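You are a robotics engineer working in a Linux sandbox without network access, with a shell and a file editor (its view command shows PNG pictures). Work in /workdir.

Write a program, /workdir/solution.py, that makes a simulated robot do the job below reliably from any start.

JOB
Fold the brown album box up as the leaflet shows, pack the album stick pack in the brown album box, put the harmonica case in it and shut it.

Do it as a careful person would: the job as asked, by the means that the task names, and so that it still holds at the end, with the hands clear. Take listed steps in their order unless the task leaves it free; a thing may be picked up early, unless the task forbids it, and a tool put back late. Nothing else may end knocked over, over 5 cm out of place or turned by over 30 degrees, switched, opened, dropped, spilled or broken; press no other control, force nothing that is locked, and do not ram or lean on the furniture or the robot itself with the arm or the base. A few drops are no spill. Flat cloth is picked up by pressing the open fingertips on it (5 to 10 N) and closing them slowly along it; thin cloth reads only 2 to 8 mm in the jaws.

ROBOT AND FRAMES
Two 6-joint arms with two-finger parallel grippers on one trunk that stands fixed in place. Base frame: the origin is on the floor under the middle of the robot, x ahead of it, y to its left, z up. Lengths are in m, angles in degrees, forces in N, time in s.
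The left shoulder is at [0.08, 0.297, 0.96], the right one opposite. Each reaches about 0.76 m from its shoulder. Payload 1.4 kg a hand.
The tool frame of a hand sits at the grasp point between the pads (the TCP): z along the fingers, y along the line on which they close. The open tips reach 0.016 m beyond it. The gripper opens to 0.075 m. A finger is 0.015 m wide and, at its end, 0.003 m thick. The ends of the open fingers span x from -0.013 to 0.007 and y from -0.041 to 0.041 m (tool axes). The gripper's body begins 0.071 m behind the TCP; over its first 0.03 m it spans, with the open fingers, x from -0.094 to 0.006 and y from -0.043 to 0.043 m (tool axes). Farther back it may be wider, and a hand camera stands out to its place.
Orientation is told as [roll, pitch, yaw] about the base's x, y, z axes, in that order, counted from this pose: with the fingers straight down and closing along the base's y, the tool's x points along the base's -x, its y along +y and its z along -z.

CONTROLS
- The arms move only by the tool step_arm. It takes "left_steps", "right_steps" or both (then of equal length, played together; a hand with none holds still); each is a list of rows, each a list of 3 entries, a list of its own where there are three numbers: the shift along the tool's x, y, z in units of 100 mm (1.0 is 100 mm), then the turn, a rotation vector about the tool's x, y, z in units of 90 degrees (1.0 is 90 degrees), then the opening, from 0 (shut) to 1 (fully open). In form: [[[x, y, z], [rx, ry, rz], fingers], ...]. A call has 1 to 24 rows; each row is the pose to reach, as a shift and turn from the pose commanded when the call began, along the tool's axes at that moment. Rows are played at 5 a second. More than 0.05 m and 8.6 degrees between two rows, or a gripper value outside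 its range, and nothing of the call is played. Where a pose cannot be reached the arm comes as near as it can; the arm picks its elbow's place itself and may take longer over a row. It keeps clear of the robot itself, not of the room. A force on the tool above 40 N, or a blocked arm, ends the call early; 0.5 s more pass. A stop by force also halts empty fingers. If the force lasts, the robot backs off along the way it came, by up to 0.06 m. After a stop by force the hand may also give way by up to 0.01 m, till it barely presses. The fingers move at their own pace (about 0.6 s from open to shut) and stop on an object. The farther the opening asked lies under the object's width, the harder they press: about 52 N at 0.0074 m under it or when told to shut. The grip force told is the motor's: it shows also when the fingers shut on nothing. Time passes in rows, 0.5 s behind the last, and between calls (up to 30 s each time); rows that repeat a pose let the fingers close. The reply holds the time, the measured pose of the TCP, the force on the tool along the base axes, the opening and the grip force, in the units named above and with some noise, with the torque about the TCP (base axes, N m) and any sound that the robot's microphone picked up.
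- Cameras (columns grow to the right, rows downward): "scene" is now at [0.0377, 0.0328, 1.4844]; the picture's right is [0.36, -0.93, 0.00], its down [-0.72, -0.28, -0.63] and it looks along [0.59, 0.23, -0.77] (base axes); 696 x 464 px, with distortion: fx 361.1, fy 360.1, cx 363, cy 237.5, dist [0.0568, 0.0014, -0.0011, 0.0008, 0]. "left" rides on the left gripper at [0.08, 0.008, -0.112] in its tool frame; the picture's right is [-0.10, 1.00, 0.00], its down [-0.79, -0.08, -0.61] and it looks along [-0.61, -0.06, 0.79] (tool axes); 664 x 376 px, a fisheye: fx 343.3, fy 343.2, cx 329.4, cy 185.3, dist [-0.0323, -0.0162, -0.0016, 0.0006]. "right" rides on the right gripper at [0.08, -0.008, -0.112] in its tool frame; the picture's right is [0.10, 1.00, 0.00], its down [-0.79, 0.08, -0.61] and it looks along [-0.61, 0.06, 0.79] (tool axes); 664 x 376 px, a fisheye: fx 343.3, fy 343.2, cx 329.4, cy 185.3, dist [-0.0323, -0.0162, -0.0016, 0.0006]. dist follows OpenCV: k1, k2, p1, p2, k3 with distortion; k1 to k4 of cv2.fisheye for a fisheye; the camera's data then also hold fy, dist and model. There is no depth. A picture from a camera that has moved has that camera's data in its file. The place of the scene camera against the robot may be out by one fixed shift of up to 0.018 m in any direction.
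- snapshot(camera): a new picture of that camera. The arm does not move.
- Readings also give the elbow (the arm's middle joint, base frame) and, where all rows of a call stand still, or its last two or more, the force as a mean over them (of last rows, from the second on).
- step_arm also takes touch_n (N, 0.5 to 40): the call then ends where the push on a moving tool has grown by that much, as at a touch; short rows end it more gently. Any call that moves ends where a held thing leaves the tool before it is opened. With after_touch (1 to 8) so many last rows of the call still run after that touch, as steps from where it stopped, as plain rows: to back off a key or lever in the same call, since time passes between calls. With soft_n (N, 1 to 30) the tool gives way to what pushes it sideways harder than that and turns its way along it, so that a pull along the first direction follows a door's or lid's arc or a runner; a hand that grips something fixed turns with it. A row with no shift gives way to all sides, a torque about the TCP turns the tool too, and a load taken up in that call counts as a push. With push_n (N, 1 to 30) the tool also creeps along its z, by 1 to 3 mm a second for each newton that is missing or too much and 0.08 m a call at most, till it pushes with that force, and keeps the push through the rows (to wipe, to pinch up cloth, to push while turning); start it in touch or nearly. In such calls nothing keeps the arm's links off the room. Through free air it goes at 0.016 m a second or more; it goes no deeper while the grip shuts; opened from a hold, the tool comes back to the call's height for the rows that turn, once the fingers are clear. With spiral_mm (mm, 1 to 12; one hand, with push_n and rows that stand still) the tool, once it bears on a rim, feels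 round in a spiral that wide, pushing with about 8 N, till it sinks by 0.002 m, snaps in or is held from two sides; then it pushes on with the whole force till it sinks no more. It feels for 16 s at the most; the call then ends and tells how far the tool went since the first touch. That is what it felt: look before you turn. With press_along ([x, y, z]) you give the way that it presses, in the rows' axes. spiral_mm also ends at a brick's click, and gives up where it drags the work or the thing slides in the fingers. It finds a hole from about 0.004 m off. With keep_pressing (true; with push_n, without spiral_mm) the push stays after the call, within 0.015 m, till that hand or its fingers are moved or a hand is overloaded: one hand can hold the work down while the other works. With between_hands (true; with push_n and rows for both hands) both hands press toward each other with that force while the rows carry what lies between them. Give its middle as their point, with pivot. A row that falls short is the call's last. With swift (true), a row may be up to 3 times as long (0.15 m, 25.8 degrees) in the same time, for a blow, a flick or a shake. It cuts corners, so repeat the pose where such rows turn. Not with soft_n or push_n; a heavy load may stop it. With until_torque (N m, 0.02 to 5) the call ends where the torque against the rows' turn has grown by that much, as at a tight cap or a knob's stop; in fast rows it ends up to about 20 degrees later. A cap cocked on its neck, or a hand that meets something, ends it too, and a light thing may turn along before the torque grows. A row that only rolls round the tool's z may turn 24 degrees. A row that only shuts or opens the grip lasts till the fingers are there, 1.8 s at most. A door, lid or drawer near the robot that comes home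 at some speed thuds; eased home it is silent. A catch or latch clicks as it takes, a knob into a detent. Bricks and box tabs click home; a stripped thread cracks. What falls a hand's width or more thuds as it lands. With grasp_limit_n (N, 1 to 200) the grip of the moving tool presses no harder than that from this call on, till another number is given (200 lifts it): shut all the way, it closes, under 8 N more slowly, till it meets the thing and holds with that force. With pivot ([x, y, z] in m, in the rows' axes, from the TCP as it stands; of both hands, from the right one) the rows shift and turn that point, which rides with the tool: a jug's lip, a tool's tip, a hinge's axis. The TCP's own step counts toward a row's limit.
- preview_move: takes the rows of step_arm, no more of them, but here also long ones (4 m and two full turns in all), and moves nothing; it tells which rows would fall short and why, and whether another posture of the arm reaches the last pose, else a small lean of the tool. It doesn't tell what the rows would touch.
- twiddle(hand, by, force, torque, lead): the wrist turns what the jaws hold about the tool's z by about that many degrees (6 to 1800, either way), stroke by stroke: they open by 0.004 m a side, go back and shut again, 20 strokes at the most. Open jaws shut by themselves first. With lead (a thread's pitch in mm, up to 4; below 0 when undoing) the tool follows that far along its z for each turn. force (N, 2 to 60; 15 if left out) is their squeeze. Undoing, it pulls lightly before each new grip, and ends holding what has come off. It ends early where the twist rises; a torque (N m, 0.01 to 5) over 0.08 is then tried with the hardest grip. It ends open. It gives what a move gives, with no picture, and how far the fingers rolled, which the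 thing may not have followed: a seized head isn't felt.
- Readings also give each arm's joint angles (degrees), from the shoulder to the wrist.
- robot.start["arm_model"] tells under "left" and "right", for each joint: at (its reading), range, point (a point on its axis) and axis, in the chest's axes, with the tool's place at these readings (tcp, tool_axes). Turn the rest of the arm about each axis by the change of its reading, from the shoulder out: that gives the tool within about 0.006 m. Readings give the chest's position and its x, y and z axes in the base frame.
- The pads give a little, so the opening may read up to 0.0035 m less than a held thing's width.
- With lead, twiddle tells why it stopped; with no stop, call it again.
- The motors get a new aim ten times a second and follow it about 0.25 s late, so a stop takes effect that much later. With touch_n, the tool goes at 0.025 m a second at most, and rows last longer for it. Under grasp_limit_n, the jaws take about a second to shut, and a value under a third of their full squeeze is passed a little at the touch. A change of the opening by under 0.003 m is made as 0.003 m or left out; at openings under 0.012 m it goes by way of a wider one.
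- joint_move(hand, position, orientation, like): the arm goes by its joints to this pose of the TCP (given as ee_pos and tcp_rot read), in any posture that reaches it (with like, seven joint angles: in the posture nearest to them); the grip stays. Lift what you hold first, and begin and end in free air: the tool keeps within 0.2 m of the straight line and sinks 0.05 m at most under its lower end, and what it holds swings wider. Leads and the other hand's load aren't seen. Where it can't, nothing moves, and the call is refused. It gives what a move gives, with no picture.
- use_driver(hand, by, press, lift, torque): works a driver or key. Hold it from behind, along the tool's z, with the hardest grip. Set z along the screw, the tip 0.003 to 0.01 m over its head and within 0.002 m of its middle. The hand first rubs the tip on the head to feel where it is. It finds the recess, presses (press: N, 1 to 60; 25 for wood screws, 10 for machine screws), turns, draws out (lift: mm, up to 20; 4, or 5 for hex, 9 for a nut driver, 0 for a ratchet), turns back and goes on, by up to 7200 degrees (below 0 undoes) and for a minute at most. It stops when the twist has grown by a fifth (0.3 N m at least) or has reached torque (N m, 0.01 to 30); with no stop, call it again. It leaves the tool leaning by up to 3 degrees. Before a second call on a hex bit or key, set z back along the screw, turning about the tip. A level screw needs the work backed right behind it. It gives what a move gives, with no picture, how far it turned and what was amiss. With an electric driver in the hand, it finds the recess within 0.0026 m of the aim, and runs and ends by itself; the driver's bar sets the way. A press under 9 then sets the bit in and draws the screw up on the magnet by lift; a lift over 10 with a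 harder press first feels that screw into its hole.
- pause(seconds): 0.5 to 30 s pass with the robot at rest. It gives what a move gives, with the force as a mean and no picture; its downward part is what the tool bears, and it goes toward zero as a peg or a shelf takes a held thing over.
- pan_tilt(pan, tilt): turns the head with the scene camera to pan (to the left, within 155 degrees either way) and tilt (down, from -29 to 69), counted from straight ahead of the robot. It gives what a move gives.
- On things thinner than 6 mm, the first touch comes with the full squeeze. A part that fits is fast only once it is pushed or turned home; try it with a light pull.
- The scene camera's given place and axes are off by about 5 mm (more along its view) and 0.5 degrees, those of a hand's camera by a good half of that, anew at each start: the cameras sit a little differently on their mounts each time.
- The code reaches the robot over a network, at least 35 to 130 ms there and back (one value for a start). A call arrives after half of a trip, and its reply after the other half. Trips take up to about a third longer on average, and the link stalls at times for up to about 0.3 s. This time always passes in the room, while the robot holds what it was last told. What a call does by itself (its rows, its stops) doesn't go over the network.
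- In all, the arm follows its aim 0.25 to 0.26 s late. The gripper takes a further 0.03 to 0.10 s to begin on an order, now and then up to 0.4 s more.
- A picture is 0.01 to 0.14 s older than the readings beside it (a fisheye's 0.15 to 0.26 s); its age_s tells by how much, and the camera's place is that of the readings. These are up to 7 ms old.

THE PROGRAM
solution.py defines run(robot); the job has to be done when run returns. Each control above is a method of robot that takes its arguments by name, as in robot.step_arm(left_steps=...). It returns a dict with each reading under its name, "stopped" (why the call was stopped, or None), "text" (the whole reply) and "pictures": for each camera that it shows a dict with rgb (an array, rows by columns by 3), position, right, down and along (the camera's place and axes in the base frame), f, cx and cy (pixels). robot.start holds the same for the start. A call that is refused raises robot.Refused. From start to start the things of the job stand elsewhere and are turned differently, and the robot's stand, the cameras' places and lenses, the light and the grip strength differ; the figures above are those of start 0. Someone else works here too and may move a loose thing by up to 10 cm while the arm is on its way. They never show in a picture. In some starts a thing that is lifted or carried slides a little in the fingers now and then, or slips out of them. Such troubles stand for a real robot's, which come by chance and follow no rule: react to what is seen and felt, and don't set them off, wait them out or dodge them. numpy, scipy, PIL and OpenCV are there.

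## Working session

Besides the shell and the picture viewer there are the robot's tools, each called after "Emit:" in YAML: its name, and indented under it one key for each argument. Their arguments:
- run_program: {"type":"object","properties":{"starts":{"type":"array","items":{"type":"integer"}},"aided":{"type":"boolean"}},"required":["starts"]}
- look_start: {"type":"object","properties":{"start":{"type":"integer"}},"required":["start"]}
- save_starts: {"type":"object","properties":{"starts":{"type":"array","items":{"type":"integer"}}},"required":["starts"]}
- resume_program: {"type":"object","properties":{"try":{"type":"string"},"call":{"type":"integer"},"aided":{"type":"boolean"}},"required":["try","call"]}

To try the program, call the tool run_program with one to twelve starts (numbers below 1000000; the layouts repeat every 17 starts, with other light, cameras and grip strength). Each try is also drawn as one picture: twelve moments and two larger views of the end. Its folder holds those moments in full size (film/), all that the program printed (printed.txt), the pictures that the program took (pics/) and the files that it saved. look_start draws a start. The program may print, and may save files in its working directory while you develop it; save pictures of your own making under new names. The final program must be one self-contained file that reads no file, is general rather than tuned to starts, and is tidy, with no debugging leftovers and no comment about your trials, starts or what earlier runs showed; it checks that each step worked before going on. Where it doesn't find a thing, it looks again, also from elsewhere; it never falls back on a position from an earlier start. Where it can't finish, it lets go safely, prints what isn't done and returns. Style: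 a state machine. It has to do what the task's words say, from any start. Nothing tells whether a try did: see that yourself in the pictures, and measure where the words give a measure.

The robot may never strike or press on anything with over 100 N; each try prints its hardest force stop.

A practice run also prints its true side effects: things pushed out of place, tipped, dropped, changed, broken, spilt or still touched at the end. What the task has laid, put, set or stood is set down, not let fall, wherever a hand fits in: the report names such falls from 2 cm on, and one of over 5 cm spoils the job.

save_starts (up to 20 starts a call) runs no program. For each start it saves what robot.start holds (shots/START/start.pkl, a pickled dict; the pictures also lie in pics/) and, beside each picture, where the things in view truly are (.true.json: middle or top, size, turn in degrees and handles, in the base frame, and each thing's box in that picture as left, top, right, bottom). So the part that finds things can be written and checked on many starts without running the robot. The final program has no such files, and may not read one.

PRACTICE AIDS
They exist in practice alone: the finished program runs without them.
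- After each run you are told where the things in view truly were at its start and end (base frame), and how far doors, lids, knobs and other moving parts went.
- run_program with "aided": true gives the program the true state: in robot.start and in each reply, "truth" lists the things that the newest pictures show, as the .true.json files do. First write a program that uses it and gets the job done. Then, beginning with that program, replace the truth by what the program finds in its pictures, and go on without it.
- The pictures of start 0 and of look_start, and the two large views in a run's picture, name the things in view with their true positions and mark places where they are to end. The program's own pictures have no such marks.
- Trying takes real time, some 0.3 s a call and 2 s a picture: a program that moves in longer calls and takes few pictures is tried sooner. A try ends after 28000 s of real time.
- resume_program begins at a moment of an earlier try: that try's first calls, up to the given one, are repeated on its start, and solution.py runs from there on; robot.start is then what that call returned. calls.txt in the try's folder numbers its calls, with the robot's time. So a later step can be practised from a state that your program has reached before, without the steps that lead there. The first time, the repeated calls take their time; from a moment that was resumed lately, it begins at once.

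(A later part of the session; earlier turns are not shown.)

```bash
cd /workdir/dev; grep -n preview_move ../runs/004_start4/solution.py | head -3; grep -n -i "short\|body" ../runs/004_start4/log.txt ../runs/004_start4/printed.txt 2>/dev/null | head -5 | cut -c1-400; ls ../runs/022_start13/*.pkl
python3 - <<'E'
s=open('f1.py').read()
i=s.index('class Ear'); j=s.index('def polar')
s=s[:i]+'''class Ear:
    """A hand that takes an ear from above and swings it about its upright crease."""

    def __init__(self, frames, crease, flip):
        parent, point, out, _ = PANELS[crease]
        R, offset = (part[NAMES.index(parent)] for part in frames)
        self.out = R @ (*out, 0)
        self.axis = np.cross(self.out, R[:, 2])
        self.up = self.axis * np.sign(self.axis[2])
        self.origin = offset + R @ (np.sign(point[0]) * 127, point[1], THICK / 2) / 1000
        self.flip = flip

    def pose(self, angle, gap, up=0, turn=None, squeeze=0, press=0):
        out = rot(self.axis * angle) @ self.out
        x = rot(self.axis * (angle if turn is None else turn)) @ self.out * self.flip
        R = np.array([x, np.cross(-self.up, x), -self.up]).T
        return Pose(self.origin + (out * (40 + 5 * self.flip) + self.up * up) / 1000, R, gap / 1000, push=-EZ * press,
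                    aim=max(gap - squeeze, 0) / 1000)


def swing(arm, ear, angle, first, goal, hold=5, press=3):
    arm.glide(ear.pose(angle, 45, 40, first), ear.pose(angle, 45, 0, first), dwell=1)
    held = ear.pose(first, 3, squeeze=3)
    arm.glide(ear.pose((angle + first) / 2, 20, 0, first), held, dwell=2, speed=0.03, grasp_limit_n=200); rep('  held')
    way = [ear.pose(a, 3, squeeze=3, press=press) for a in np.linspace(first, goal, 12)]
    arm.glide(*way, start=held, spin=42); rep('  swung')
    arm.rig.call('pause', seconds=hold); rep('  kept')
    rest = goal * 0.57
    arm.glide(*[ear.pose(a, 3, squeeze=3, press=press) for a in np.linspace(goal, max(rest, first), 5)], start=way[-1], spin=42)
    arm.glide(ear.pose(rest, 30, 0, max(rest, first)), ear.pose(rest, 30, 0, max(rest, first)), ear.pose(rest, 30, 50, max(rest, first)))


'''+s[j:]
open('f1.py','w').write(s)
s=open('f1t.py').read()
s=s.replace("def ear(rig, hand, crease, goal=125):","""HULL = np.array([(x, y, z) for x in (-0.094, 0.007) for y in (-0.05, 0.05) for z in (-0.071, -0.15)] + [(0.105, y, z) for y in (-0.03, 0.03) for z in (-0.1, -0.14)])
def plat(q):
    p = HULL @ q.R.T + q.tcp
    return np.maximum(p[:, 0] - 0.168, p[:, 2] - 0.895).min() * 1000
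def ear(rig, hand, crease, goal=169, **k):""")
s=s.replace("joint_room(hand, q.tcp, q.R) > 7 for q in (e.pose(t, 3)","min(joint_room(hand, q.tcp, q.R), plat(q)) > 7 for q in (e.pose(t, 3)").replace("angle, first, goal); mirror","angle, first, goal, **k); mirror")
open('f1t.py','w').write(s)
E
cat > r2.py <<'E'
def probe(rig, hand, pose, inner):
    arm = rig.arms[hand]; p0, R0 = arm.command
    rows = [[((q.tcp - p0) @ R0 * 10).tolist(), (rotvec(R0.T @ q.R) / 90).tolist(), q.width / FULL_OPEN] for q in (pose, inner)]
    return rig.robot.preview_move(**{hand + '_steps': rows})
def run(robot):
    rig, b = restore(robot, BLOB); L, R = rig.arms['left'], rig.arms['right']
    drag(rig, 'left', (0, 0), np.array([425, 205, 36.]))
    for c, hold, press in (('front ear L', 1, 3), ('front ear R', 8, 3), ('back ear L', 4, 5), ('back ear R', 4, 1)):
        for k in range(3):
            if b.angles()[c] < 80: ear(rig, 'left', c, hold=hold, press=press)
    save(rig, 'ears')
    L.jump(Pose([0.35, 0.2, 0.87], ori(0), 0.075)); out = []
    for tilt in (0, -15, 20):
        for roll in range(-110, 111, 22):
            for w in (0.075, 0.003):
                for z in (0.76, 0.80):
                    q = Pose([0.33, 0.1, z], ori(-35, tilt, roll), w); r = probe(rig, 'left', q, q.but(at=np.array([0.17, 0.1, z]))); out.append((tilt, roll, w, z, r['text']))
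    pickle.dump(out, open('probe.pkl', 'wb'))
E
python3 embed.py 022 sides; ./mk.sh xp.py f1.py f1t.py st.py r2.py
```

```text
67:    r=robot.preview_move(left_steps=[[[0,0,-1],[0,0,0],1],[[0,-5,-1],[0,0,0],1]])
../runs/004_start4/printed.txt:20:left hand would fall short: row 2 (row 2: joint 4 at its end (1 is at the shoulder); short by 0.472 m and 0.0 degrees; no clear posture reaches the last pose from here)
../runs/022_start13/state_sides.pkl
```

Emit:
resume_program:
  try: "022_start13"
  call: 132
  aided: true

```text
start 13: the program ran to its end; ended at 391 s after 210 calls; force stops 0; side effects: none; picture: runs/026_start13/film.png
truly, at the start (base frame, m): brown album box middle [0.414, 0.234, 0.741], turned 37.0 degrees; album stick pack middle [0.547, 0.004, 0.749], turned 61.0 degrees; brown album box inside top [0.413, 0.235, 0.743], turned 37.0 degrees; harmonica case middle [0.652, 0.072, 0.751], turned -22.0 degrees; brown album box back wall middle [0.35, 0.318, 0.741], turned to -0.0 degrees (shut 90.0, open 0.0); brown album box left back ear middle [0.254, 0.244, 0.741], turned to 0.0 degrees (shut 90.0, open 0.0); brown album box left side middle [0.318, 0.16, 0.741], turned to 0.0 degrees (shut 90.0, open 0.0); brown album box lid middle [0.289, 0.399, 0.741], turned to 0.0 degrees (shut 90.0, open 0.0); brown album box left lid wing middle [0.199, 0.334, 0.741], turned to 0.0 degrees (shut 90.0, open 0.0); brown album box right back ear middle [0.446, 0.391, 0.741], turned to 0.0 degrees (shut 90.0, open 0.0); brown album box right side middle [0.511, 0.307, 0.741], turned to 0.0 degrees (shut 90.0, open 0.0); brown album box right lid wing middle [0.375, 0.468, 0.741], turned to 0.0 degrees (shut 90.0, open 0.0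); brown album box front wall middle [0.479, 0.149, 0.741], turned to -0.0 degrees (shut 90.0, open 0.0); brown album box left front ear middle [0.383, 0.075, 0.741], turned to -0.0 degrees (shut 90.0, open 0.0); brown album box lid flap middle [0.23, 0.475, 0.741], turned to 0.0 degrees (shut 90.0, open 0.0); brown album box wall top middle [0.496, 0.127, 0.741], turned to -0.0 degrees (shut 90.0, open 0.0)
truly, at the end (base frame, m): brown album box middle [0.376, 0.246, 0.742], turned 29.0 degrees; album stick pack middle [0.547, 0.004, 0.749], turned 61.0 degrees; brown album box inside top [0.375, 0.247, 0.743], turned 29.0 degrees; harmonica case middle [0.652, 0.072, 0.751], turned -22.0 degrees; brown album box left front ear middle [0.353, 0.141, 0.77], turned to 85.4 degrees (shut 90.0, open 0.0); brown album box left side middle [0.289, 0.197, 0.766], turned to 82.1 degrees (shut 90.0, open 0.0); brown album box front wall middle [0.428, 0.153, 0.742], turned to 0.3 degrees (shut 90.0, open 0.0); brown album box right front ear middle [0.476, 0.213, 0.771], turned to 91.2 degrees (shut 90.0, open 0.0); brown album box left back ear middle [0.248, 0.292, 0.767], turned to 23.6 degrees (shut 90.0, open 0.0); brown album box wall top middle [0.441, 0.129, 0.742], turned to -0.1 degrees (shut 90.0, open 0.0); brown album box right side middle [0.464, 0.295, 0.766], turned to 80.4 degrees (shut 90.0, open 0.0); brown album box right back ear middle [0.401, 0.35, 0.77], turned to 89.4 degrees (shut 90.0, open 0.0); brown album box inner wall middle [0.455, 0.105, 0.742], turned to -0.0 degrees (shut 90.0, open 0.0); brown album box back wall middle [0.324, 0.338, 0.742], turned to -0.0 degrees (shut 90.0, open 0.0); brown album box lid middle [0.274, 0.426, 0.741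], turned to 0.0 degrees (shut 90.0, open 0.0); brown album box left lid wing middle [0.176, 0.375, 0.742], turned to 0.3 degrees (shut 90.0, open 0.0)
truly, parts that move: brown album box back wall turns from 90 (shut) to 0 (open) degrees: -0 at the start, -0.7 to 0.9 on the way, -0 at the end; brown album box left back ear turns from 90 (shut) to 0 (open) degrees: 0 at the start, 0 to 45.5 on the way, 23.6 at the end; brown album box left side turns from 90 (shut) to 0 (open) degrees: 0 at the start, 0 to 82.2 on the way, 82.1 at the end; brown album box lid turns from 90 (shut) to 0 (open) degrees: 0 at the start, -0.1 to 0.1 on the way, 0 at the end; brown album box left lid wing turns from 90 (shut) to 0 (open) degrees: 0 at the start, 0 to 0.4 on the way, 0.3 at the end; brown album box right back ear turns from 90 (shut) to 0 (open) degrees: 0 at the start, 0 to 160.3 on the way, 89.4 at the end; brown album box right side turns from 90 (shut) to 0 (open) degrees: 0 at the start, 0 to 82 on the way, 80.4 at the end; brown album box right lid wing turns from 90 (shut) to 0 (open) degrees: 0 at the start, 0 to 0.3 on the way, 0.2 at the end
```

```bash
cd /workdir/runs; d=$(ls -d * | tail -1); cat $d/log.txt | cut -c1-200; python3 -c "
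import pickle
o=pickle.load(open('$d/probe.pkl','rb'))
for x in o[:3]+o[20:23]: print(x)"
```

```text
dragged [425. 205.  36.] sL=81 sR=81 box(420,198,36,z0,t0)
front ear L -1 0.1 136.09999999999997
142   held  w 2 g 60 box(420,197,36,z1,t0)
143   swung  w 2 g 61 feL=134 box(414,199,37,z1,t0)
144   kept  w 2 g 60 feL=134 box(414,199,37,z1,t0)
146 let go  w 30 g 0 feL=73 box(412,199,37,z1,t0)
front ear L 1 85.0 169.0
151   held  w 2 g 60 feL=84 box(409,200,38,z1,t0)
152   swung  w 2 g 60 feL=154 box(383,210,50,z1,t1)
153   kept  w 2 g 59 feL=154 box(383,210,50,z1,t1)
155 let go  w 30 g 0 feL=86 box(383,206,48,z1,t0)
front ear R 1 36.099999999999994 168.09999999999997
160   held  w 2 g 60 feR=31 box(379,208,44,z2,t1)
161   swung  w 2 g 60 feR=145 box(366,254,29,z1,t0)
162   kept  w 2 g 60 feR=146 box(366,255,29,z1,t0)
164 let go  w 30 g 0 feR=78 box(375,249,30,z1,t0)
front ear R 1 77.9 169.9
169   held  w 2 g 60 feR=78 box(376,249,30,z1,t0)
170   swung  w 2 g 60 feR=160 box(370,262,24,z1,t0)
171   kept  w 2 g 60 feR=160 box(370,262,24,z0,t0)
173 let go  w 30 g 0 feR=91 box(371,262,24,z0,t0)
back ear L -1 20.099999999999998 48.099999999999994
  STOP 177 step_arm stopped in row 5 (left hand): the arm was blocked (arm near the robot's body); the commanded pose is now the measured one
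178   held  w 2 g 60 beL=19 box(371,258,23,z1,t0)
179   swung  w 2 g 60 beL=45 box(369,257,23,z1,t0)
180   kept  w 2 g 60 beL=46 box(369,257,23,z1,t0)
182 let go  w 30 g 0 beL=24 box(369,257,23,z0,t0)
back ear L -1 23.6 43.6
187   held  w 2 g 60 beL=24 box(369,257,22,z1,t0)
188   swung  w 2 g 60 beL=43 box(368,257,22,z1,t0)
189   kept  w 2 g 60 beL=43 box(368,257,22,z1,t0)
191 let go  w 30 g 0 beL=24 box(368,257,23,z0,t0)
back ear L -1 23.6 43.6
196   held  w 2 g 60 beL=24 box(366,256,22,z1,t0)
197   swung  w 2 g 60 beL=43 box(364,256,22,z1,t0)
198   kept  w 2 g 60 beL=43 box(364,256,22,z0,t0)
200 let go  w 30 g 0 beL=24 box(362,255,23,z1,t0)
back ear R 1 0.1 168.09999999999997
205   held  w 2 g 60 box(361,253,23,z1,t0)
206   swung  w 2 g 60 beR=160 box(375,246,29,z1,t0)
207   kept  w 2 g 60 beR=160 box(375,246,29,z1,t0)
209 let go  w 30 g 0 beR=89 box(376,246,29,z1,t0)
CHECKPOINT ears 209 beL=24 feL=85 sL=82 beR=89 feR=91 sR=80 box(376,246,29,z1,t0)
(0, -110, 0.075, 0.76, "left hand would fall short: row 2 (row 2: the arm would meet the robot's body; short by 0.094 m and 0.0 degrees; no clear posture reaches the last pose from here)")
(0, -110, 0.075, 0.8, "left hand would fall short: row 2 (row 2: the arm would meet the robot's body; short by 0.068 m and 0.0 degrees; no clear posture reaches the last pose from here)")
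(0, -110, 0.003, 0.76, "left hand would fall short: row 2 (row 2: the arm would meet the robot's body; short by 0.094 m and 0.0 degrees; no clear posture reaches the last pose from here)")
(0, 0, 0.075, 0.76, "left hand would fall short: row 2 (row 2: the arm would meet the robot's body; short by 0.023 m and 0.0 degrees; no clear posture reaches the last pose from here)")
(0, 0, 0.075, 0.8, "left hand would fall short: row 2 (row 2: the arm would meet the robot's body; short by 0.02 m and 0.0 degrees; no clear posture reaches the last pose from here)")
(0, 0, 0.003, 0.76, "left hand would fall short: row 2 (row 2: the arm would meet the robot's body; short by 0.023 m and 0.0 degrees; no clear posture reaches the last pose from here)")
```

```bash
cd /workdir/dev; cat > /tmp/pf.py <<'E'
import sys,re; sys.path.insert(0,'/workdir/dev')
from lib import *
exec(open('/workdir/dev/xp.py').read())
o=pickle.load(open('/workdir/runs/026_start13/probe.pkl','rb'))
HULL = np.array([(x, y, z) for x in (-0.094, 0.007) for y in (-0.05, 0.05) for z in (-0.071, -0.15)] + [(0.105, y, z) for y in (-0.03, 0.03) for z in (-0.1, -0.14)])
rows={}
for tilt,roll,w,z,t in o:
    m=re.search(r"row 2: ([^;]*); short by ([\d.]+) m and ([\d.]+)",t)
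    q=Pose([0.17,0.1,z],ori(-35,tilt,roll),w); p=HULL@q.R.T+q.tcp; p=p[p[:,2]<0.895]
    pred=max(0,0.168-p[:,0].min())*1e3 if len(p) else 0
    rows.setdefault((tilt,w,z),[]).append('%3.0f/%3.0f%s'%(float(m.group(2))*1e3 if m else 0,pred,'' if not m or 'body' in m.group(1) else '*'))
print(' '*20,['%.0f'%(np.arctan2(*ori(-35,0,r)[1::-1,0])/RAD) for r in range(-110,111,22)])
for k,v in rows.items(): print(k,' '.join(v))
E
python3 /tmp/pf.py
```

```text
                     ['35', '57', '79', '101', '123', '145', '167', '-171', '-149', '-127', '-105']
(0, 0.075, 0.76)  94/104  78/ 91  54/ 65  36/ 48  31/ 80  23/101  10/107   6/106  19/103  30/ 85  46/ 54*
(0, 0.075, 0.8)  68/104  57/ 91  41/ 65  31/ 48  27/ 44  20/ 32   9/ 16   6/ 13  18/ 30  26/ 42  46/ 48*
(0, 0.003, 0.76)  94/104  78/ 91  54/ 65  36/ 48  31/ 80  23/101  10/107   6/106  19/103  30/ 85  46/ 54*
(0, 0.003, 0.8)  68/104  57/ 91  41/ 65  31/ 48  27/ 44  20/ 32   9/ 16   6/ 13  18/ 30  26/ 42  46/ 48*
(-15, 0.075, 0.76)  76/ 83  61/ 71  36/ 46  20/ 29  16/ 25   8/ 14   0/ 80   0/ 71   5/ 77  14/ 60  32/ 30*
(-15, 0.075, 0.8)  40/ 28  37/  0  28/ 46  17/ 29  14/ 25  10/ 14   5/  0   0/  0  10/  0  12/  0  32/  0*
(-15, 0.003, 0.76)  76/ 83  61/ 71  36/ 46  20/ 29  16/ 25   8/ 14   0/ 80   0/ 71   5/ 77  14/ 60  32/ 30*
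(-15, 0.003, 0.8)  40/ 28  37/  0  28/ 46  17/ 29  14/ 25  10/ 14   5/  0   0/  0  10/  0  12/  0  32/  0*
(20, 0.075, 0.76) 114/146 103/113  81/ 89  56/ 86  84/119 111/140 127/147 125/145 110/144  54/116  60/ 87*
(20, 0.075, 0.8) 114/124  96/113  62/ 89  54/ 75  49/107  39/129  25/135  25/134  38/132  49/ 64  56/ 70*
(20, 0.003, 0.76) 114/146 103/113  81/ 89  56/ 86  84/119 111/140 127/147 125/145 110/144  54/116  60/ 87*
(20, 0.003, 0.8) 114/124  96/113  62/ 89  54/ 75  49/107  39/129  25/135  25/134  38/132  49/ 64  56/ 70*
```

```bash
cd /workdir/dev; python3 - <<'E'
s=open('f1.py').read()
i=s.index('def hoist')
s=s[:i]+'''def track(arm, way, along, start=None, limit=0.02, **options):
    """Follows the poses one by one and makes up for how far the tool trails in one direction."""
    for pose in way:
        last = pose.but(at=pose.at + along * arm.lead)
        arm.glide(last, start=start, **options)
        arm.lead = np.clip(arm.lead + 0.8 * (pose.at - arm.here(pose.point).at) @ along, -limit, limit)
        start = last
        rep('   lead %.0f' % (arm.lead * 1e3))
    return last


def hoist(arm, grip, front, lip, top=25):
    def held(f, l, gap=3, s=20, **k): return grip.pose(lip_point(f, l, s), 0, l - 90, gap, **k)
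    first = max(lip, 72)
    at = lip_point(front, lip, 24)
    arm.glide(grip.pose(at + polar(50, first), 0, first - 90, 55), grip.pose(at, 0, first - 90, 55), dwell=1); rep('  around')
    last = held(front, first, squeeze=3)
    arm.glide(last, dwell=3, speed=0.02, grasp_limit_n=200); rep('  gripped')
    way = [held(f, min(first + f * 0.6, 90 + top), squeeze=3, inward=f / 40, press=max(0, f - 50) / 20) for f in (25, 50, 70, 85, 90)]
    arm.lead = 0
    last = track(arm, way, grip.out, last, speed=0.04)
    arm.rig.call('pause', seconds=5); rep('  hoisted')
    arm.glide(*[held(f, 105, squeeze=3) for f in (85, 70, 55)], start=last, speed=0.04)
    arm.glide(held(50, 100, 55), held(50, 100, 55), held(50, 100, 55, 75)); rep('  let go')


def sweep(arm, grip, front, lip):
    def tip(place, tilt, gap, **k): return grip.pose(place, -gap / 2 - 1.5, tilt, gap, **k)
    def touch(f, l, s): return lip_point(f, l, s) + polar(3, l - 90)
    def astride(place, tilt, **k):
        return tip(place, tilt, max(9.5, (4 - place[0]) / cos(tilt) - 1.5), **k)
    start = touch(front, lip, 20)
    arm.glide(tip(start + (25, 55), -20, 40), tip(start + (10, 0), -20, 40)); rep('  behind')
    arm.lead = 0
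    way = [tip(touch(f, l, 20), -20, 40, inward=k) for f, l, k in ((65, 135, 0.7), (76, 160, 1.2))]
    way += [astride(touch(f, l, s), t, inward=k, press=p) for f, l, s, t, k, p in
            ((82, 182, 20, -25, 1, 2), (86, 200, 21, -22, 1, 2), (89, 220, 23, -15, 1, 2), (90, 240, 25, -5, 1, 2), (90, 258, 27, 0, 1, 2))]
    last = track(arm, way, grip.out, speed=0.03, limit=0.012)
    arm.glide(grip.pose((-3.2, 20), 0, 0, 9.5, squeeze=9.5, press=2), dwell=5, start=last); rep('  squeezed')
    arm.glide(grip.pose((-3.2, 22), 0, 0, 40), dwell=3); rep('  opened')
    arm.glide(grip.pose((-3.2, 100), 0, 0, 40))
'''
open('f1.py','w').write(s)
s=open('f1t.py').read()
s=s.replace("goal=169, **k","goal=160, **k").replace("p[:, 2] - 0.895","p[:, 2] - 0.88").replace("(-0.094, 0.007) for y in (-0.05, 0.05)","(-0.092, 0.007) for y in (-0.04, 0.04)").replace("(0.105, y, z) for y in (-0.03, 0.03)","(0.1, y, z) for y in (-0.025, 0.025)")
open('f1t.py','w').write(s)
E
cat > r2.py <<'E'
def run(robot):
    rig, b = restore(robot, BLOB); L, R = rig.arms['left'], rig.arms['right']
    drag(rig, 'left', (0, 0), np.array([425, 205, 36.]))
    for k in range(2):
        if b.angles()['back ear L'] < 80: ear(rig, 'left', 'back ear L', hold=8, press=3)
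    drag(rig, 'left', (0, 0), np.array([375, 205, 27.]))
    fold(rig, 'left', 'inner', 0, 36, 36)
    save(rig, 'inner')
    front(rig)
    save(rig, 'front')
    park(rig, 'left'); rig.view('scene'); P(tstate(rig.reply))
E
python3 embed.py 026 ears; ./mk.sh xp.py f1.py f1t.py st.py r2.py
```

```text
(no output)
```

Emit:
resume_program:
  try: "026_start13"
  call: 209
  aided: true

```text
start 13: the program ran to its end; ended at 582 s after 116 calls; force stops 0; side effects: none; picture: runs/027_start13/film.png
truly, at the start (base frame, m): brown album box middle [0.414, 0.234, 0.741], turned 37.0 degrees; album stick pack middle [0.547, 0.004, 0.749], turned 61.0 degrees; brown album box inside top [0.413, 0.235, 0.743], turned 37.0 degrees; harmonica case middle [0.652, 0.072, 0.751], turned -22.0 degrees; brown album box back wall middle [0.35, 0.318, 0.741], turned to -0.0 degrees (shut 90.0, open 0.0); brown album box left back ear middle [0.254, 0.244, 0.741], turned to 0.0 degrees (shut 90.0, open 0.0); brown album box left side middle [0.318, 0.16, 0.741], turned to 0.0 degrees (shut 90.0, open 0.0); brown album box lid middle [0.289, 0.399, 0.741], turned to 0.0 degrees (shut 90.0, open 0.0); brown album box left lid wing middle [0.199, 0.334, 0.741], turned to 0.0 degrees (shut 90.0, open 0.0); brown album box right back ear middle [0.446, 0.391, 0.741], turned to 0.0 degrees (shut 90.0, open 0.0); brown album box right side middle [0.511, 0.307, 0.741], turned to 0.0 degrees (shut 90.0, open 0.0); brown album box right lid wing middle [0.375, 0.468, 0.741], turned to 0.0 degrees (shut 90.0, open 0.0); brown album box front wall middle [0.479, 0.149, 0.741], turned to -0.0 degrees (shut 90.0, open 0.0); brown album box left front ear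 middle [0.383, 0.075, 0.741], turned to -0.0 degrees (shut 90.0, open 0.0); brown album box lid flap middle [0.23, 0.475, 0.741], turned to 0.0 degrees (shut 90.0, open 0.0); brown album box wall top middle [0.496, 0.127, 0.741], turned to -0.0 degrees (shut 90.0, open 0.0)
truly, at the end (base frame, m): brown album box middle [0.346, 0.306, 0.741], turned 22.0 degrees; album stick pack middle [0.547, 0.004, 0.749], turned 61.0 degrees; brown album box inside top [0.345, 0.308, 0.743], turned 22.0 degrees; harmonica case middle [0.652, 0.072, 0.751], turned -22.0 degrees; brown album box lid middle [0.266, 0.498, 0.742], turned to -0.0 degrees (shut 90.0, open 0.0); brown album box lid flap middle [0.23, 0.587, 0.742], turned to 0.0 degrees (shut 90.0, open 0.0); brown album box left lid wing middle [0.163, 0.458, 0.742], turned to 0.3 degrees (shut 90.0, open 0.0); brown album box left back ear middle [0.249, 0.352, 0.769], turned to 88.9 degrees (shut 90.0, open 0.0); brown album box back wall middle [0.305, 0.405, 0.742], turned to 0.0 degrees (shut 90.0, open 0.0); brown album box right lid wing middle [0.368, 0.543, 0.742], turned to 0.6 degrees (shut 90.0, open 0.0); brown album box right back ear middle [0.382, 0.407, 0.769], turned to 87.7 degrees (shut 90.0, open 0.0); brown album box left side middle [0.254, 0.268, 0.766], turned to 82.6 degrees (shut 90.0, open 0.0); brown album box right side middle [0.438, 0.345, 0.766], turned to 82.4 degrees (shut 90.0, open 0.0); brown album box left front ear middle [0.311, 0.205, 0.77], turned to 85.9 degrees (shut 90.0, open 0.0); album box leaflet middle [0.591, 0.469, 0.873], turned -51.0 degrees; teal band t-shirt middle [0.112, 0.846, 0.776], its own corners (two of the hem, then the upper outer ends) [[0.053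, 0.899, 0.745], [0.109, 0.853, 0.745], [0.077, 0.741, 0.745], [0.127, 0.939, 0.745]], the middle of its top edge [0.155, 0.77, 0.749], 21% lying open
truly, parts that move: brown album box back wall turns from 90 (shut) to 0 (open) degrees: -0 at the start, -0.7 to 2 on the way, 0 at the end; brown album box left back ear turns from 90 (shut) to 0 (open) degrees: 0 at the start, 0 to 156.8 on the way, 88.9 at the end; brown album box left side turns from 90 (shut) to 0 (open) degrees: 0 at the start, 0 to 90.2 on the way, 82.6 at the end; brown album box lid turns from 90 (shut) to 0 (open) degrees: 0 at the start, -0.1 to 0.1 on the way, -0 at the end; brown album box left lid wing turns from 90 (shut) to 0 (open) degrees: 0 at the start, 0 to 0.4 on the way, 0.3 at the end; brown album box right back ear turns from 90 (shut) to 0 (open) degrees: 0 at the start, 0 to 160.3 on the way, 87.7 at the end; brown album box right side turns from 90 (shut) to 0 (open) degrees: 0 at the start, 0 to 90.4 on the way, 82.4 at the end; brown album box right lid wing turns from 90 (shut) to 0 (open) degrees: 0 at the start, 0 to 0.6 on the way, 0.6 at the end
```

```bash
cd /workdir/runs; d=$(ls -d * | tail -1); cat $d/log.txt | cut -c1-200
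```

```text
dragged [425. 205.  36.] beL=24 feL=85 sL=82 beR=89 feR=91 sR=80 box(422,212,31,z0,t0)
back ear L -1 23.5 159.5
219   held  w 2 g 60 beL=24 box(421,211,31,z1,t0)
220   swung  w 2 g 61 beL=157 box(417,206,29,z0,t0)
221   kept  w 2 g 60 beL=157 box(417,206,29,z0,t0)
223 let go  w 30 g 0 beL=89 box(416,206,29,z0,t0)
dragged [375. 205.  27.] beL=89 feL=85 sL=82 beR=89 feR=91 sR=80 box(383,204,27,z0,t0)
inner room 35 -1 0
233   nudged B[-18.   4.] A[57. -1.] th -3 w 75 g 1 beL=89 feL=85 sL=82 beR=89 feR=91 sR=80 box(383,204,27,z0,t0)
234   squeezed B[-15.  -1.] A[53. -3.] th -2 w 68 g 16 beL=89 feL=85 sL=82 beR=89 feR=91 sR=80 box(384,203,27,z0,t0)
235   tilted B[-13.  -1.] A[30. 29.] th 35 w 52 g 0 beL=89 feL=85 sL=82 beR=89 feR=110 sR=82 top=3 box(381,213,27,z0,t0)
237 stroke 0 B[-19.  35.] A[56. 35.] th -0 w 75 g 0 beL=89 feL=85 sL=82 beR=89 feR=96 sR=82 top=3 box(379,217,27,z1,t0)
241   nudged B[-20.   4.] A[55. -1.] th -4 w 75 g 1 beL=89 feL=85 sL=82 beR=89 feR=96 sR=82 top=3 box(379,217,27,z1,t0)
242   squeezed B[-17.  -2.] A[53. -4.] th -2 w 70 g 17 beL=89 feL=85 sL=82 beR=89 feR=96 sR=82 top=3 box(380,217,27,z1,t0)
243   tilted B[-15.  -1.] A[30. 31.] th 35 w 55 g 0 inner=1 beL=89 feL=85 sL=82 beR=89 feR=116 sR=86 top=3 box(378,224,27,z0,t0)
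245 stroke 1 B[-20.  36.] A[55. 36.] th -0 w 75 g 0 inner=1 beL=89 feL=85 sL=82 beR=89 feR=96 sR=82 top=3 box(377,229,27,z1,t0)
249   nudged B[-20.   4.] A[55. -1.] th -4 w 75 g 2 inner=1 beL=89 feL=85 sL=82 beR=89 feR=96 sR=82 top=3 box(377,229,27,z1,t0)
250   squeezed B[-18.  -2.] A[51. -4.] th -1 w 69 g 16 inner=1 beL=89 feL=85 sL=82 beR=89 feR=96 sR=82 top=4 box(377,229,27,z0,t0)
251   tilted B[-16.  -1.] A[28. 29.] th 34 w 53 g 2 inner=18 beL=89 feL=85 sL=82 beR=89 feR=114 sR=86 top=24 box(375,240,26,z0,t0)
253 stroke 2 B[-20.  37.] A[55. 37.] th 0 w 75 g 0 inner=2 beL=89 feL=85 sL=82 beR=89 feR=96 sR=82 top=5 box(374,244,26,z1,t0)
257   nudged B[-20.   4.] A[54. -1.] th -4 w 75 g 1 inner=2 beL=89 feL=85 sL=82 beR=89 feR=96 sR=82 top=5 box(374,244,26,z1,t0)
258   squeezed B[-18.  -2.] A[53. -4.] th -2 w 70 g 11 inner=2 beL=89 feL=85 sL=82 beR=89 feR=96 sR=82 top=5 box(375,243,26,z0,t0)
259   tilted B[-16.  -1.] A[25. 28.] th 35 w 51 g 2 inner=18 beL=89 feL=84 sL=82 beR=89 feR=107 sR=84 top=27 box(372,258,25,z0,t0)
261 stroke 3 B[-22.  36.] A[53. 36.] th -0 w 75 g 0 inner=3 beL=89 feL=84 sL=82 beR=89 feR=96 sR=82 top=7 box(372,263,25,z1,t0)
265   nudged B[-20.   4.] A[54. -1.] th -4 w 75 g 0 inner=3 beL=89 feL=84 sL=82 beR=89 feR=96 sR=82 top=7 box(372,263,25,z1,t0)
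266   squeezed B[-18.  -2.] A[52. -4.] th -2 w 70 g 13 inner=3 beL=89 feL=84 sL=82 beR=89 feR=96 sR=82 top=7 box(372,262,25,z1,t0)
267   tilted B[-16.   1.] A[20. 27.] th 35 w 44 g 12 inner=24 beL=89 feL=84 sL=82 beR=89 feR=97 sR=82 top=23 box(365,282,25,z1,t0)
269 stroke 4 B[-20.  36.] A[55. 36.] th 0 w 75 g 0 inner=5 beL=89 feL=84 sL=82 beR=89 feR=96 sR=82 top=6 box(362,285,25,z1,t0)
273   nudged B[-20.   3.] A[55. -2.] th -4 w 75 g 1 inner=5 beL=89 feL=84 sL=82 beR=89 feR=96 sR=82 top=6 box(362,285,25,z1,t0)
274   squeezed B[-18.  -2.] A[51. -4.] th -2 w 69 g 12 inner=5 beL=89 feL=84 sL=82 beR=89 feR=96 sR=82 top=7 box(363,285,25,z0,t0)
275   tilted B[-15.  -0.] A[25. 29.] th 35 w 50 g 3 inner=23 beL=89 feL=84 sL=82 beR=89 feR=108 sR=83 top=28 box(359,298,25,z1,t0)
277 stroke 5 B[-20.  36.] A[55. 36.] th -0 w 75 g 0 inner=6 beL=89 feL=84 sL=82 beR=89 feR=96 sR=82 top=9 box(358,301,25,z1,t0)
281   down B[3. 0.] A[56. -3.] th -3 w 53 g 0 inner=6 beL=89 feL=84 sL=82 beR=89 feR=96 sR=82 top=9 box(358,301,25,z1,t0)
282   shut B[18.  4.] A[51.  2.] th -3 w 33 g 16 front=-1 inner=12 beL=89 feL=84 sL=82 beR=89 feR=96 sR=82 top=8 box(358,300,25,z1,t0)
283   scooped B[ 3. 39.] A[ 5. 39.] th 0 w 2 g 60 inner=64 beL=89 feL=84 sL=82 beR=89 feR=95 sR=82 top=25 box(358,301,25,z0,t0)
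284   tilted B[-18.  35.] A[-17.  36.] th 28 w 2 g 60 front=3 inner=90 beL=89 feL=84 sL=82 beR=89 feR=95 sR=82 top=25 box(357,305,25,z0,t0)
285 stroke 6 B[-15.  61.] A[40. 61.] th -0 w 54 g 0 front=1 inner=44 beL=89 feL=84 sL=82 beR=89 feR=95 sR=82 top=11 box(353,314,25,z1,t0)
CHECKPOINT inner 286 front=1 inner=44 beL=89 feL=84 sL=82 beR=89 feR=95 sR=82 top=11 box(353,314,25,z1,t0)
front -22.7036905937126 (-1, 40, 0)
holder 51.643692657909014 -1
301   around B[43. 31.] A[96. 14.] th -18 w 55 g 0 front=1 inner=44 beL=89 feL=84 sL=82 beR=89 feR=95 sR=83 top=11 box(353,314,25,z0,t0)
302   gripped B[63. 23.] A[65. 23.] th -18 w 2 g 60 inner=56 beL=89 feL=84 sL=82 beR=88 feR=95 sR=83 top=15 box(353,313,25,z0,t0)
303    lead -5 B[55. 39.] A[57. 38.] th -1 w 2 g 60 front=13 inner=58 beL=89 feL=84 sL=82 beR=89 feR=95 sR=83 top=16 box(354,313,25,z1,t0)
304    lead -17 B[43. 53.] A[45. 54.] th 13 w 2 g 60 back=1 front=26 inner=58 beL=89 feL=84 sL=82 beR=89 feR=95 sR=82 top=18 box(353,313,25,z2,t1)
305    lead -20 B[42. 50.] A[44. 51.] th 21 w 2 g 60 back=2 front=20 inner=71 beL=89 feL=84 sL=82 beR=87 feR=95 sR=83 top=18 box(339,306,20,z3,t2)
306    lead -20 B[40. 47.] A[42. 48.] th 22 w 2 g 60 back=1 front=21 inner=71 beL=89 feL=84 sL=82 beR=85 feR=95 sR=84 top=19 box(335,305,18,z1,t1)
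307    lead -20 B[38. 52.] A[40. 53.] th 22 w 2 g 60 back=2 front=25 inner=66 beL=89 feL=84 sL=82 beR=85 feR=95 sR=84 top=19 box(334,304,18,z3,t1)
308   hoisted B[38. 52.] A[40. 53.] th 22 w 2 g 60 back=2 front=25 inner=66 beL=89 feL=84 sL=82 beR=85 feR=95 sR=84 top=19 box(333,304,18,z3,t2)
310   let go B[  4. 109.] A[ 59. 118.] th 10 w 55 g 0 front=13 inner=44 beL=89 feL=84 sL=82 beR=88 feR=95 sR=84 top=11 box(346,306,23,z0,t0)
CHECKPOINT hoisted 310 front=13 inner=44 beL=89 feL=84 sL=82 beR=88 feR=95 sR=84 top=11 box(346,306,23,z0,t0)
311   behind B[76. 32.] A[114.  18.] th -20 w 40 g 0 front=13 inner=46 beL=89 feL=84 sL=82 beR=88 feR=95 sR=84 top=12 box(346,306,22,z0,t0)
312    lead -12 B[34. 56.] A[72. 45.] th -16 w 40 g 0 front=42 inner=68 beL=89 feL=84 sL=82 beR=88 feR=95 sR=84 top=20 box(346,306,22,z0,t0)
313    lead -11 B[-8. 70.] A[30. 57.] th -19 w 40 g 1 front=40 inner=76 beL=89 feL=84 sL=82 beR=88 feR=95 sR=84 top=20 box(346,306,22,z0,t0)
314    lead -12 B[-14.  64.] A[ 6. 55.] th -24 w 22 g 1 front=53 inner=89 beL=89 feL=94 sL=82 beR=88 feR=95 sR=84 top=26 box(346,306,22,z0,t0)
315    lead -10 B[-23.  63.] A[ 1. 55.] th -21 w 25 g 1 front=60 inner=89 beL=89 feL=103 sL=84 beR=88 feR=98 sR=84 top=26 box(346,306,22,z0,t0)
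316    lead -5 B[-28.  61.] A[-2. 54.] th -15 w 28 g 0 front=63 inner=89 beL=89 feL=107 sL=85 beR=88 feR=101 sR=85 top=26 box(346,306,23,z0,t0)
317    lead 1 B[-27.  56.] A[-2. 54.] th -5 w 25 g 1 front=63 inner=89 beL=89 feL=108 sL=85 beR=88 feR=102 sR=85 top=26 box(346,306,23,z0,t0)
318    lead 7 B[-22.  54.] A[-4. 53.] th -1 w 17 g 1 front=62 inner=90 beL=89 feL=104 sL=85 beR=88 feR=100 sR=85 top=25 box(346,306,23,z0,t0)
319   squeezed B[-13.  51.] A[-13.  51.] th -1 w 0 g 43 front=56 inner=97 beL=89 feL=97 sL=90 beR=88 feR=98 sR=90 top=25 box(346,306,23,z0,t0)
320   opened B[-37.  52.] A[ 3. 50.] th -2 w 40 g 0 front=38 inner=102 beL=89 feL=86 sL=90 beR=88 feR=86 sR=90 top=24 box(346,306,23,z0,t0)
CHECKPOINT front 323 front=32 inner=57 beL=89 feL=86 sL=83 beR=88 feR=86 sR=82 top=11 box(346,306,22,z0,t0)
beL=89 feL=86 sL=83 beR=88 sR=82 box(346,306,22,z0,t0)
```

```bash
cd /workdir/dev; python3 - <<'E'
s=open('f1.py').read()
i=s.index('def hoist')
s=s.replace("front + 0.4 * (lip - front)","front + 0.25 * (lip - front)")
i=s.index('def hoist')
s=s[:i]+'''class Wall:
    """A hand that holds a side wall from above and pitches the box about its front or back crease."""

    def __init__(self, frames, side, y, flip, lean):
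        self.R, self.origin = frames[0][0], frames[1][0]
        self.point = np.array([side * HALF_X, y, 30.0])
        self.axes = rot(-EX * lean) @ np.array([-flip * EY, -flip * EX, -EZ]).T

    def pose(self, pitch, gap=3, back=0, press=0, squeeze=3):
        hinge, turn = np.array([0, -np.sign(pitch) * HALF_Y, THICK / 2]), rot(EX * pitch)
        at = hinge + turn @ (self.point + EZ * back - hinge)
        return Pose(self.origin + self.R @ at / 1000, self.R @ turn @ self.axes, gap / 1000, push=-EZ * press,
                    aim=max(gap - squeeze, 0) / 1000)


def seize(arm, wall):
    arm.glide(wall.pose(0, 45, 45), wall.pose(0, 45), dwell=1)
    arm.glide(wall.pose(0), dwell=4, grasp_limit_n=200); rep('  seized')


def rock(arm, wall, pitch):
    way = [wall.pose(p, press=2) for p in np.linspace(0, pitch, 9)]
    arm.glide(*way, spin=25); rep('  pitched')
    arm.rig.view('scene')
    arm.rig.call('pause', seconds=5); rep('  kept')
    arm.glide(*way[::-1], wall.pose(0, press=8), start=way[-1], spin=25); rep('  level')


def sweep(arm, grip, front):
    def tip(place, tilt, gap=0, **k): return grip.pose(place, -gap / 2 - 1.5, tilt, gap, **k)
    def touch(f, l, s): return lip_point(f, l, s) + polar(3, l - 90)
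    def astride(place, tilt, **k):
        return tip(place, tilt, max(9.5, (6 - place[0]) / cos(tilt) - 1.5), **k)
    start = polar(107, front) - polar(30, 65)
    arm.glide(tip(start + (45, 50), -35), tip(start + (14, 0), -35)); rep('  behind')
    arm.lead = 0
    way = [tip((start + touch(65, 72, 26)) / 2 + (5, 5), -35, inward=0.3), tip(touch(65, 72, 26), -30, inward=0.6)]
    way += [tip(touch(f, l, 26), -15, inward=k, press=p) for f, l, k, p in ((84, 100, 1, 0), (86, 130, 1.3, 1), (86, 160, 0.8, 2))]
    way += [astride(touch(f, l, s), t, inward=k, press=p) for f, l, s, t, k, p in
            ((86, 185, 26, -20, 0.5, 3), (87, 205, 26, -18, 0.5, 3), (88, 225, 27, -12, 0.5, 3), (89, 245, 28, -5, 0.5, 3), (90, 260, 29, 0, 0.5, 2))]
    last = track(arm, way, grip.out, speed=0.04, limit=0.012)
    arm.glide(grip.pose((-3.2, 25), 0, 0, 9.5, squeeze=9.5, press=2), dwell=5, start=last); rep('  squeezed')
    arm.glide(grip.pose((-3.2, 25), 0, 0, 40), dwell=3); rep('  opened')
    arm.glide(grip.pose((-3.2, 100), 0, 0, 40))
'''
open('f1.py','w').write(s)
s=open('f1t.py').read()
i=s.index("def front(rig)")
s=s[:i]+'''def wall_grip(b, pitch):
    def room(side, y, f, l):
        w = Wall(b.frames(), side, y, f, l); ps = [w.pose(p) for p in (0, pitch / 2, pitch)]
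        return min(min(joint_room('left', q.tcp, q.R), plat(q)) for q in ps)
    return max((min(room(s, y, f, l), 20) - abs(l - pitch / 3) / 10, (s, y, f, l)) for s in (1, -1) for y in (0,) for f in (1, -1) for l in range(-30, 36, 5))
def front(rig, part=0):
    b = rig.belief; L, R = rig.arms['left'], rig.arms['right']; CUR.update(rig=rig, arm=R, crease='front', grip=None)
    mk = lambda f, l, al: Straddle(b.frames(), 'front', al, f, l)
    room, o = max((min(min(joint_room('right', q.tcp, q.R) for q in (mk(f, l, 0).pose(p, 0, t, 20) for p, t in (((95, 25), -35), ((0, 80), -15), ((-20, 50), -20), ((0, 25), 0)))), 25) - abs(l) / 2, (f, l, 0)) for f in (1, -1) for l in range(-25, 26, 5)); P('front', room, o)
    if part == 0:
        park(rig, 'left')
        for tilt, roll in ((0, 0), (0, 60), (10, -50)):
            q = mk(*o).pose((60, 130), 0, tilt, 75); R.jump(q.but(R=q.R @ rot(EZ * roll * 0.5))); rig.call('pause', seconds=0.5); look(rig, 'right', True)
        R.jump(mk(*o).pose((220, 130), 0, -30, 0))
        room, w = wall_grip(b, 70); P('wall', room, w); w = Wall(b.frames(), *w)
        L.jump(w.pose(0, 45, 80)); seize(L, w); rock(L, w, 70); mirror(rig); save(rig, 'pitched')
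    CUR['grip'] = mk(*o); sweep(R, mk(*o), b.angles()['front'])
    h = L.here(); L.glide(h.but(width=0.04, push=0 * EZ), dwell=3); L.glide(h.but(width=0.04, push=0 * EZ, at=h.at + EZ * 0.08)); mirror(rig, True); park(rig, 'right')
'''
open('f1t.py','w').write(s)
E
cat > r2.py <<'E'
def run(robot):
    rig, b = restore(robot, BLOB); L, R = rig.arms['left'], rig.arms['right']
    drag(rig, 'left', (0, 0), np.array([425, 205, 36.]))
    for k in range(2):
        if b.angles()['back ear L'] < 80: ear(rig, 'left', 'back ear L', hold=8, press=3)
    drag(rig, 'left', (0, 0), np.array([360, 200, 27.]))
    save(rig, 'ears')
    front(rig)
    save(rig, 'front')
    park(rig, 'left'); rig.view('scene'); P(tstate(rig.reply))
E
python3 embed.py 026 ears; ./mk.sh xp.py f1.py f1t.py st.py r2.py
cat > /tmp/t.py <<'E'
import sys; sys.path.insert(0,'/workdir/dev')
from lib import *
for f in ('xp.py','f1.py','f1t.py'): exec(open('/workdir/dev/'+f).read())
class B:
    def __init__(s,p): s.p=p
    def frames(s): return CARD.frames(s.p,{})
for p in ((368,200,27),(400,150,10),(400,100,45),(380,130,55)):
    print(p,wall_grip(B(p),70),wall_grip(B(p),-70))
w=Wall(CARD.frames((0,0,0),{}),1,0,1,30); print(np.linalg.det(w.axes), w.pose(0).R, w.pose(70).R, w.pose(70).at*1000)
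E
python3 /tmp/t.py
```

```text
(368, 200, 27) (np.float64(-11.98658574451593), (-1, 0, -1, 35)) (19.166666666666668, (1, 0, -1, -15))
(400, 150, 10) (np.float64(-13.033629736755126), (-1, 0, -1, 35)) (19.833333333333332, (-1, 0, -1, -25))
(400, 100, 45) (np.float64(-62.954941767370606), (-1, 0, 1, 35)) (18.166666666666668, (1, 0, -1, -5))
(380, 130, 55) (np.float64(-50.38417997418697), (1, 0, 1, 35)) (np.float64(13.667696627503213), (1, 0, -1, -15))
1.0 [[ 0.  -1.   0. ]
 [-0.9  0.  -0.5]
 [ 0.5  0.  -0.9]] [[ 0.  -1.   0. ]
 [-0.8  0.   0.6]
 [-0.6  0.  -0.8]] [ 96.6 -80.5 828. ]
```

```bash
cd /workdir/dev; cat >> /tmp/t.py <<'E'
print()
for p in ((368,200,27),(400,150,10),(400,100,45),(380,130,55),(380,170,42),(350,180,52),(400,200,0)):
  s=''
  for lean,y in ((35,0),(45,-35)):
   for side in (-1,1):
    best=(0,)
    for f in (1,-1):
        w=Wall(CARD.frames(p,{}),side,y,f,lean); ok=[min(joint_room('left',q.tcp,q.R),plat(q))>4 for q in (w.pose(a) for a in range(0,91,5))]
        n=np.append(~np.array(ok),True).argmax(); best=max(best,(int(n-1)*5,f))
    s+=f' lean{lean} side{side}: {best}'
  print(p,s)
E
python3 /tmp/t.py | tail -7
```

```text
(368, 200, 27)  lean35 side-1: (60, -1) lean35 side1: (50, -1) lean45 side-1: (70, -1) lean45 side1: (55, -1)
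(400, 150, 10)  lean35 side-1: (60, -1) lean35 side1: (40, -1) lean45 side-1: (70, -1) lean45 side1: (45, -1)
(400, 100, 45)  lean35 side-1: (40, -1) lean35 side1: (35, -1) lean45 side-1: (50, -1) lean45 side1: (40, -1)
(380, 130, 55)  lean35 side-1: (0,) lean35 side1: (40, -1) lean45 side-1: (50, -1) lean45 side1: (50, -1)
(380, 170, 42)  lean35 side-1: (50, -1) lean35 side1: (45, -1) lean45 side-1: (60, -1) lean45 side1: (50, -1)
(350, 180, 52)  lean35 side-1: (0,) lean35 side1: (50, -1) lean45 side-1: (0,) lean45 side1: (55, -1)
(400, 200, 0)  lean35 side-1: (75, -1) lean35 side1: (55, 1) lean45 side-1: (85, -1) lean45 side1: (60, 1)
```

```bash
cd /workdir/dev; python3 - <<'E'
s=open('f1.py').read()
i=s.index('def sweep')
s=s[:i]+'''def sweep(arm, grip, holder, wall, pitch=30):
    def tip(place, tilt, gap=0, **k): return grip.pose(place, -gap / 2 - 1.5, tilt, gap, **k)
    def touch(f, l, s): return lip_point(f, l, s) + polar(3, l - 90)
    def hinge(p): return polar(2 * HALF_Y, p) - (2 * HALF_Y, 0)
    def astride(place, tilt, **k):
        return tip(place, tilt, max(9.5, (6 - place[0]) / cos(tilt) - 1.5), **k)
    pitches = np.linspace(0, pitch, 6)
    holder.glide(*[wall.pose(-p, press=1) for p in pitches], spin=25); rep('  nose up')
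    start = polar(107, pitch - 4) - polar(32, 65) + hinge(pitch)
    arm.glide(tip(start + (45, 50), -35), tip(start + (16, 0), -35)); rep('  behind')
    arm.lead = 0
    middle = touch(65, 72, 26) + hinge(pitch)
    way = [tip((start + middle) / 2 + (5, 5), -35, inward=0.2), tip(middle, -30, inward=0.4), tip(touch(78, 90, 26) + hinge(pitch), -20, inward=0.7)]
    last = track(arm, way, grip.out, speed=0.04, limit=0.012)
    plans = {arm: [], holder: []}; held = wall.pose(-pitch, press=1)
    for p in np.linspace(pitch, 0, 16)[1:]:
        goals = tip(touch(78, 90, 26) + hinge(p) + (arm.lead * 1000, 0), -20, inward=1 - p / 100), wall.pose(-p, press=1)
        for a, goal, before in zip((arm, holder), goals, (last, held)):
            command = a.command
            if plans[a]: a.command = plans[a][-1][:2]
            plans[a] += a.plan([goal], 1, 100, before)
            a.command = command
        last, held = goals
    arm.rig.play(plans); holder.glide(wall.pose(0, press=8), start=held); rep('  level')
    way = [tip(touch(f, l, 26), -15, inward=k, press=p) for f, l, k, p in ((84, 105, 1.2, 0), (86, 130, 1.3, 1), (86, 160, 0.8, 2))]
    way += [astride(touch(f, l, s), t, inward=k, press=p) for f, l, s, t, k, p in
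            ((86, 185, 26, -20, 0.5, 3), (87, 205, 26, -18, 0.5, 3), (88, 225, 27, -12, 0.5, 3), (89, 245, 28, -5, 0.5, 3), (90, 260, 29, 0, 0.5, 2))]
    last = track(arm, way, grip.out, last, speed=0.04, limit=0.012)
    arm.glide(grip.pose((-3.2, 25), 0, 0, 9.5, squeeze=9.5, press=2), dwell=5, start=last); rep('  squeezed')
    arm.glide(grip.pose((-3.2, 25), 0, 0, 40), dwell=3); rep('  opened')
    arm.glide(grip.pose((-3.2, 100), 0, 0, 40))
'''
open('f1.py','w').write(s)
s=open('f1t.py').read()
s=s.replace("abs(l - pitch / 3) / 10, (s, y, f, l)) for s in (1, -1) for y in (0,) for f in (1, -1) for l in range(-30, 36, 5))","abs(l - 15) / 10, (s, y, f, l)) for s in (1,) for y in (28,) for f in (1, -1) for l in range(0, 21, 5))")
s=s.replace("wall_grip(b, 70)","wall_grip(b, -30)").replace("; rock(L, w, 70); mirror(rig); save(rig, 'pitched')","").replace("sweep(R, mk(*o), b.angles()['front'])","sweep(R, mk(*o), L, w)").replace("pose((220, 130), 0, -30, 0)","pose((170, 170), 0, -30, 0)")
s=s.replace("(((95, 25), -35), ((0, 80), -15)","(((75, 100), -35), ((-10, 160), -20), ((0, 80), -15)")
open('f1t.py','w').write(s)
E
./mk.sh xp.py f1.py f1t.py st.py r2.py; cat mock.py | head -50
```

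```text
"""Kinematic stand-in for the robot: python3 mock.py START [START...]"""
import sys,os,pickle,runpy,copy,glob,json,numpy as np,cv2
sys.path.insert(0,'/workdir/dev')
from lay import truth,truepose
class Refused(Exception): pass
class Robot:
    Refused=Refused
    def __init__(s,n,G):
        s.G=G; s.n=n; st=pickle.load(open(f'/workdir/shots/{n}/start.pkl','rb')); s.T=truth(n); s.pose=truepose(s.T)*[1000,1000,1]; s.ang={}
        s.cmd={h:(np.array(st[h+'_ee_pos']),G['from_rpy'](st[h+'_tcp_rot'])) for h in('left','right')}; s.w={h:0.075 for h in s.cmd}; s.t=0; s.st=st; s.calls=0
        s.mount={h:((np.array(st['pictures'][h]['position'])-s.cmd[h][0])@s.cmd[h][1],np.array([st['pictures'][h][k] for k in('right','down','along')])@s.cmd[h][1]) for h in s.cmd}
        s.start=dict(st,truth=list(s.T.values())); s.items={k:dict(s.T[k]) for k in('album stick pack','harmonica case') if k in s.T}
    def reply(s):
        s.calls+=1; r=dict(stopped=None,text='',time=s.t,truth=list(s.T.values()),pictures={})
        for h,(p,R) in s.cmd.items(): r.update({h+'_ee_pos':p.tolist(),h+'_tcp_rot':s.G['to_rpy'](R).tolist(),h+'_gripper_width':s.w[h],h+'_grip_force':0,h+'_contact_force':[0,0,0],h+'_mean force':[0,0,0]})
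        return r
    def check(s,h,p,R):
        m=s.G['joint_room'](h,p,R)
        if m<0: print('MOCK: out of reach',s.calls+1,h,round(m,1),s.G['inverse'](h,p,R)[0].round())
    def step_arm(s,left_steps=None,right_steps=None,**k):
        for h,rows in(('left',left_steps),('right',right_steps)):
            if not rows: continue
            json.dumps(rows); assert 1<=len(rows)<=24; p0,R0=s.cmd[h]; a,A=p0,R0
            for d,v,g in rows:
                p,R=p0+R0@np.array(d)/10,R0@s.G['rot'](np.array(v)*90); assert 0<=g<=1 and np.linalg.norm(p-a)<=0.05 and np.linalg.norm(s.G['rotvec'](A.T@R))<=8.6; a,A=p,R
            s.check(h,p,R); s.cmd[h]=(p,R); s.w[h]=g*0.075
        s.t+=0.6+0.2*len(left_steps or right_steps); return s.reply()
    def joint_move(s,hand,position,orientation,like=None):
        s.cmd[hand]=(np.array(position),s.G['from_rpy'](orientation)); s.check(hand,*s.cmd[hand]); s.t+=1.1; return s.reply()
    def pause(s,seconds): s.t+=seconds+.6; return s.reply()
    def pan_tilt(s,pan,tilt): s.t+=1; return s.reply()
    def snapshot(s,camera):
        G=s.G; pic=dict(s.st['pictures'][camera]); s.calls+=1
        if camera!='scene':
            p,R=s.cmd[camera]; pic['position']=p+R@s.mount[camera][0]; pic['right'],pic['down'],pic['along']=s.mount[camera][1]@R.T
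        cam=G['Camera'](pic,np.array(pic['position']),np.array([pic[k] for k in('right','down','along')])); im=np.full(pic['rgb'].shape,(125,130,138),np.uint8); F=G['CARD'].frames(s.pose,s.ang); polys=[]
        for i,k in enumerate(G['NAMES']):
            o=np.array(G['PANELS'][k][3],float); o=np.vstack([a+(b-a)*np.linspace(0,1,20)[:,None] for a,b in zip(o,np.roll(o,-1,0))])
            for z in(0,1,2,3):
                Wp=np.c_[o,0*o[:,0]+z]/1000@F[0][i].T+F[1][i]; polys.append((-np.linalg.norm(Wp.mean(0)-cam.place),Wp,0.8+0.2*abs(F[0][i][2,2])))
        for _,Wp,sh in sorted(polys,key=lambda a:a[0]): cv2.fillPoly(im,[np.round(cam.project(Wp)*16).astype(np.int32)],(200*sh,165*sh,110*sh),cv2.LINE_AA,4)
        pic['rgb']=im; return dict(stopped=None,text='',pictures={camera:pic},truth=list(s.T.values()))
if __name__=='__main__':
    os.makedirs('/tmp/mock',exist_ok=True); os.chdir('/tmp/mock'); os.system('rm -f *; cp /workdir/solution.py .')
    for n in sys.argv[1:]:
        G=runpy.run_path('solution.py'); G=G['run'].__globals__; r=Robot(int(n),G); G['MOCK']=r; G['run'](r); print('mock',n,'time',round(r.t),'calls',r.calls)
```

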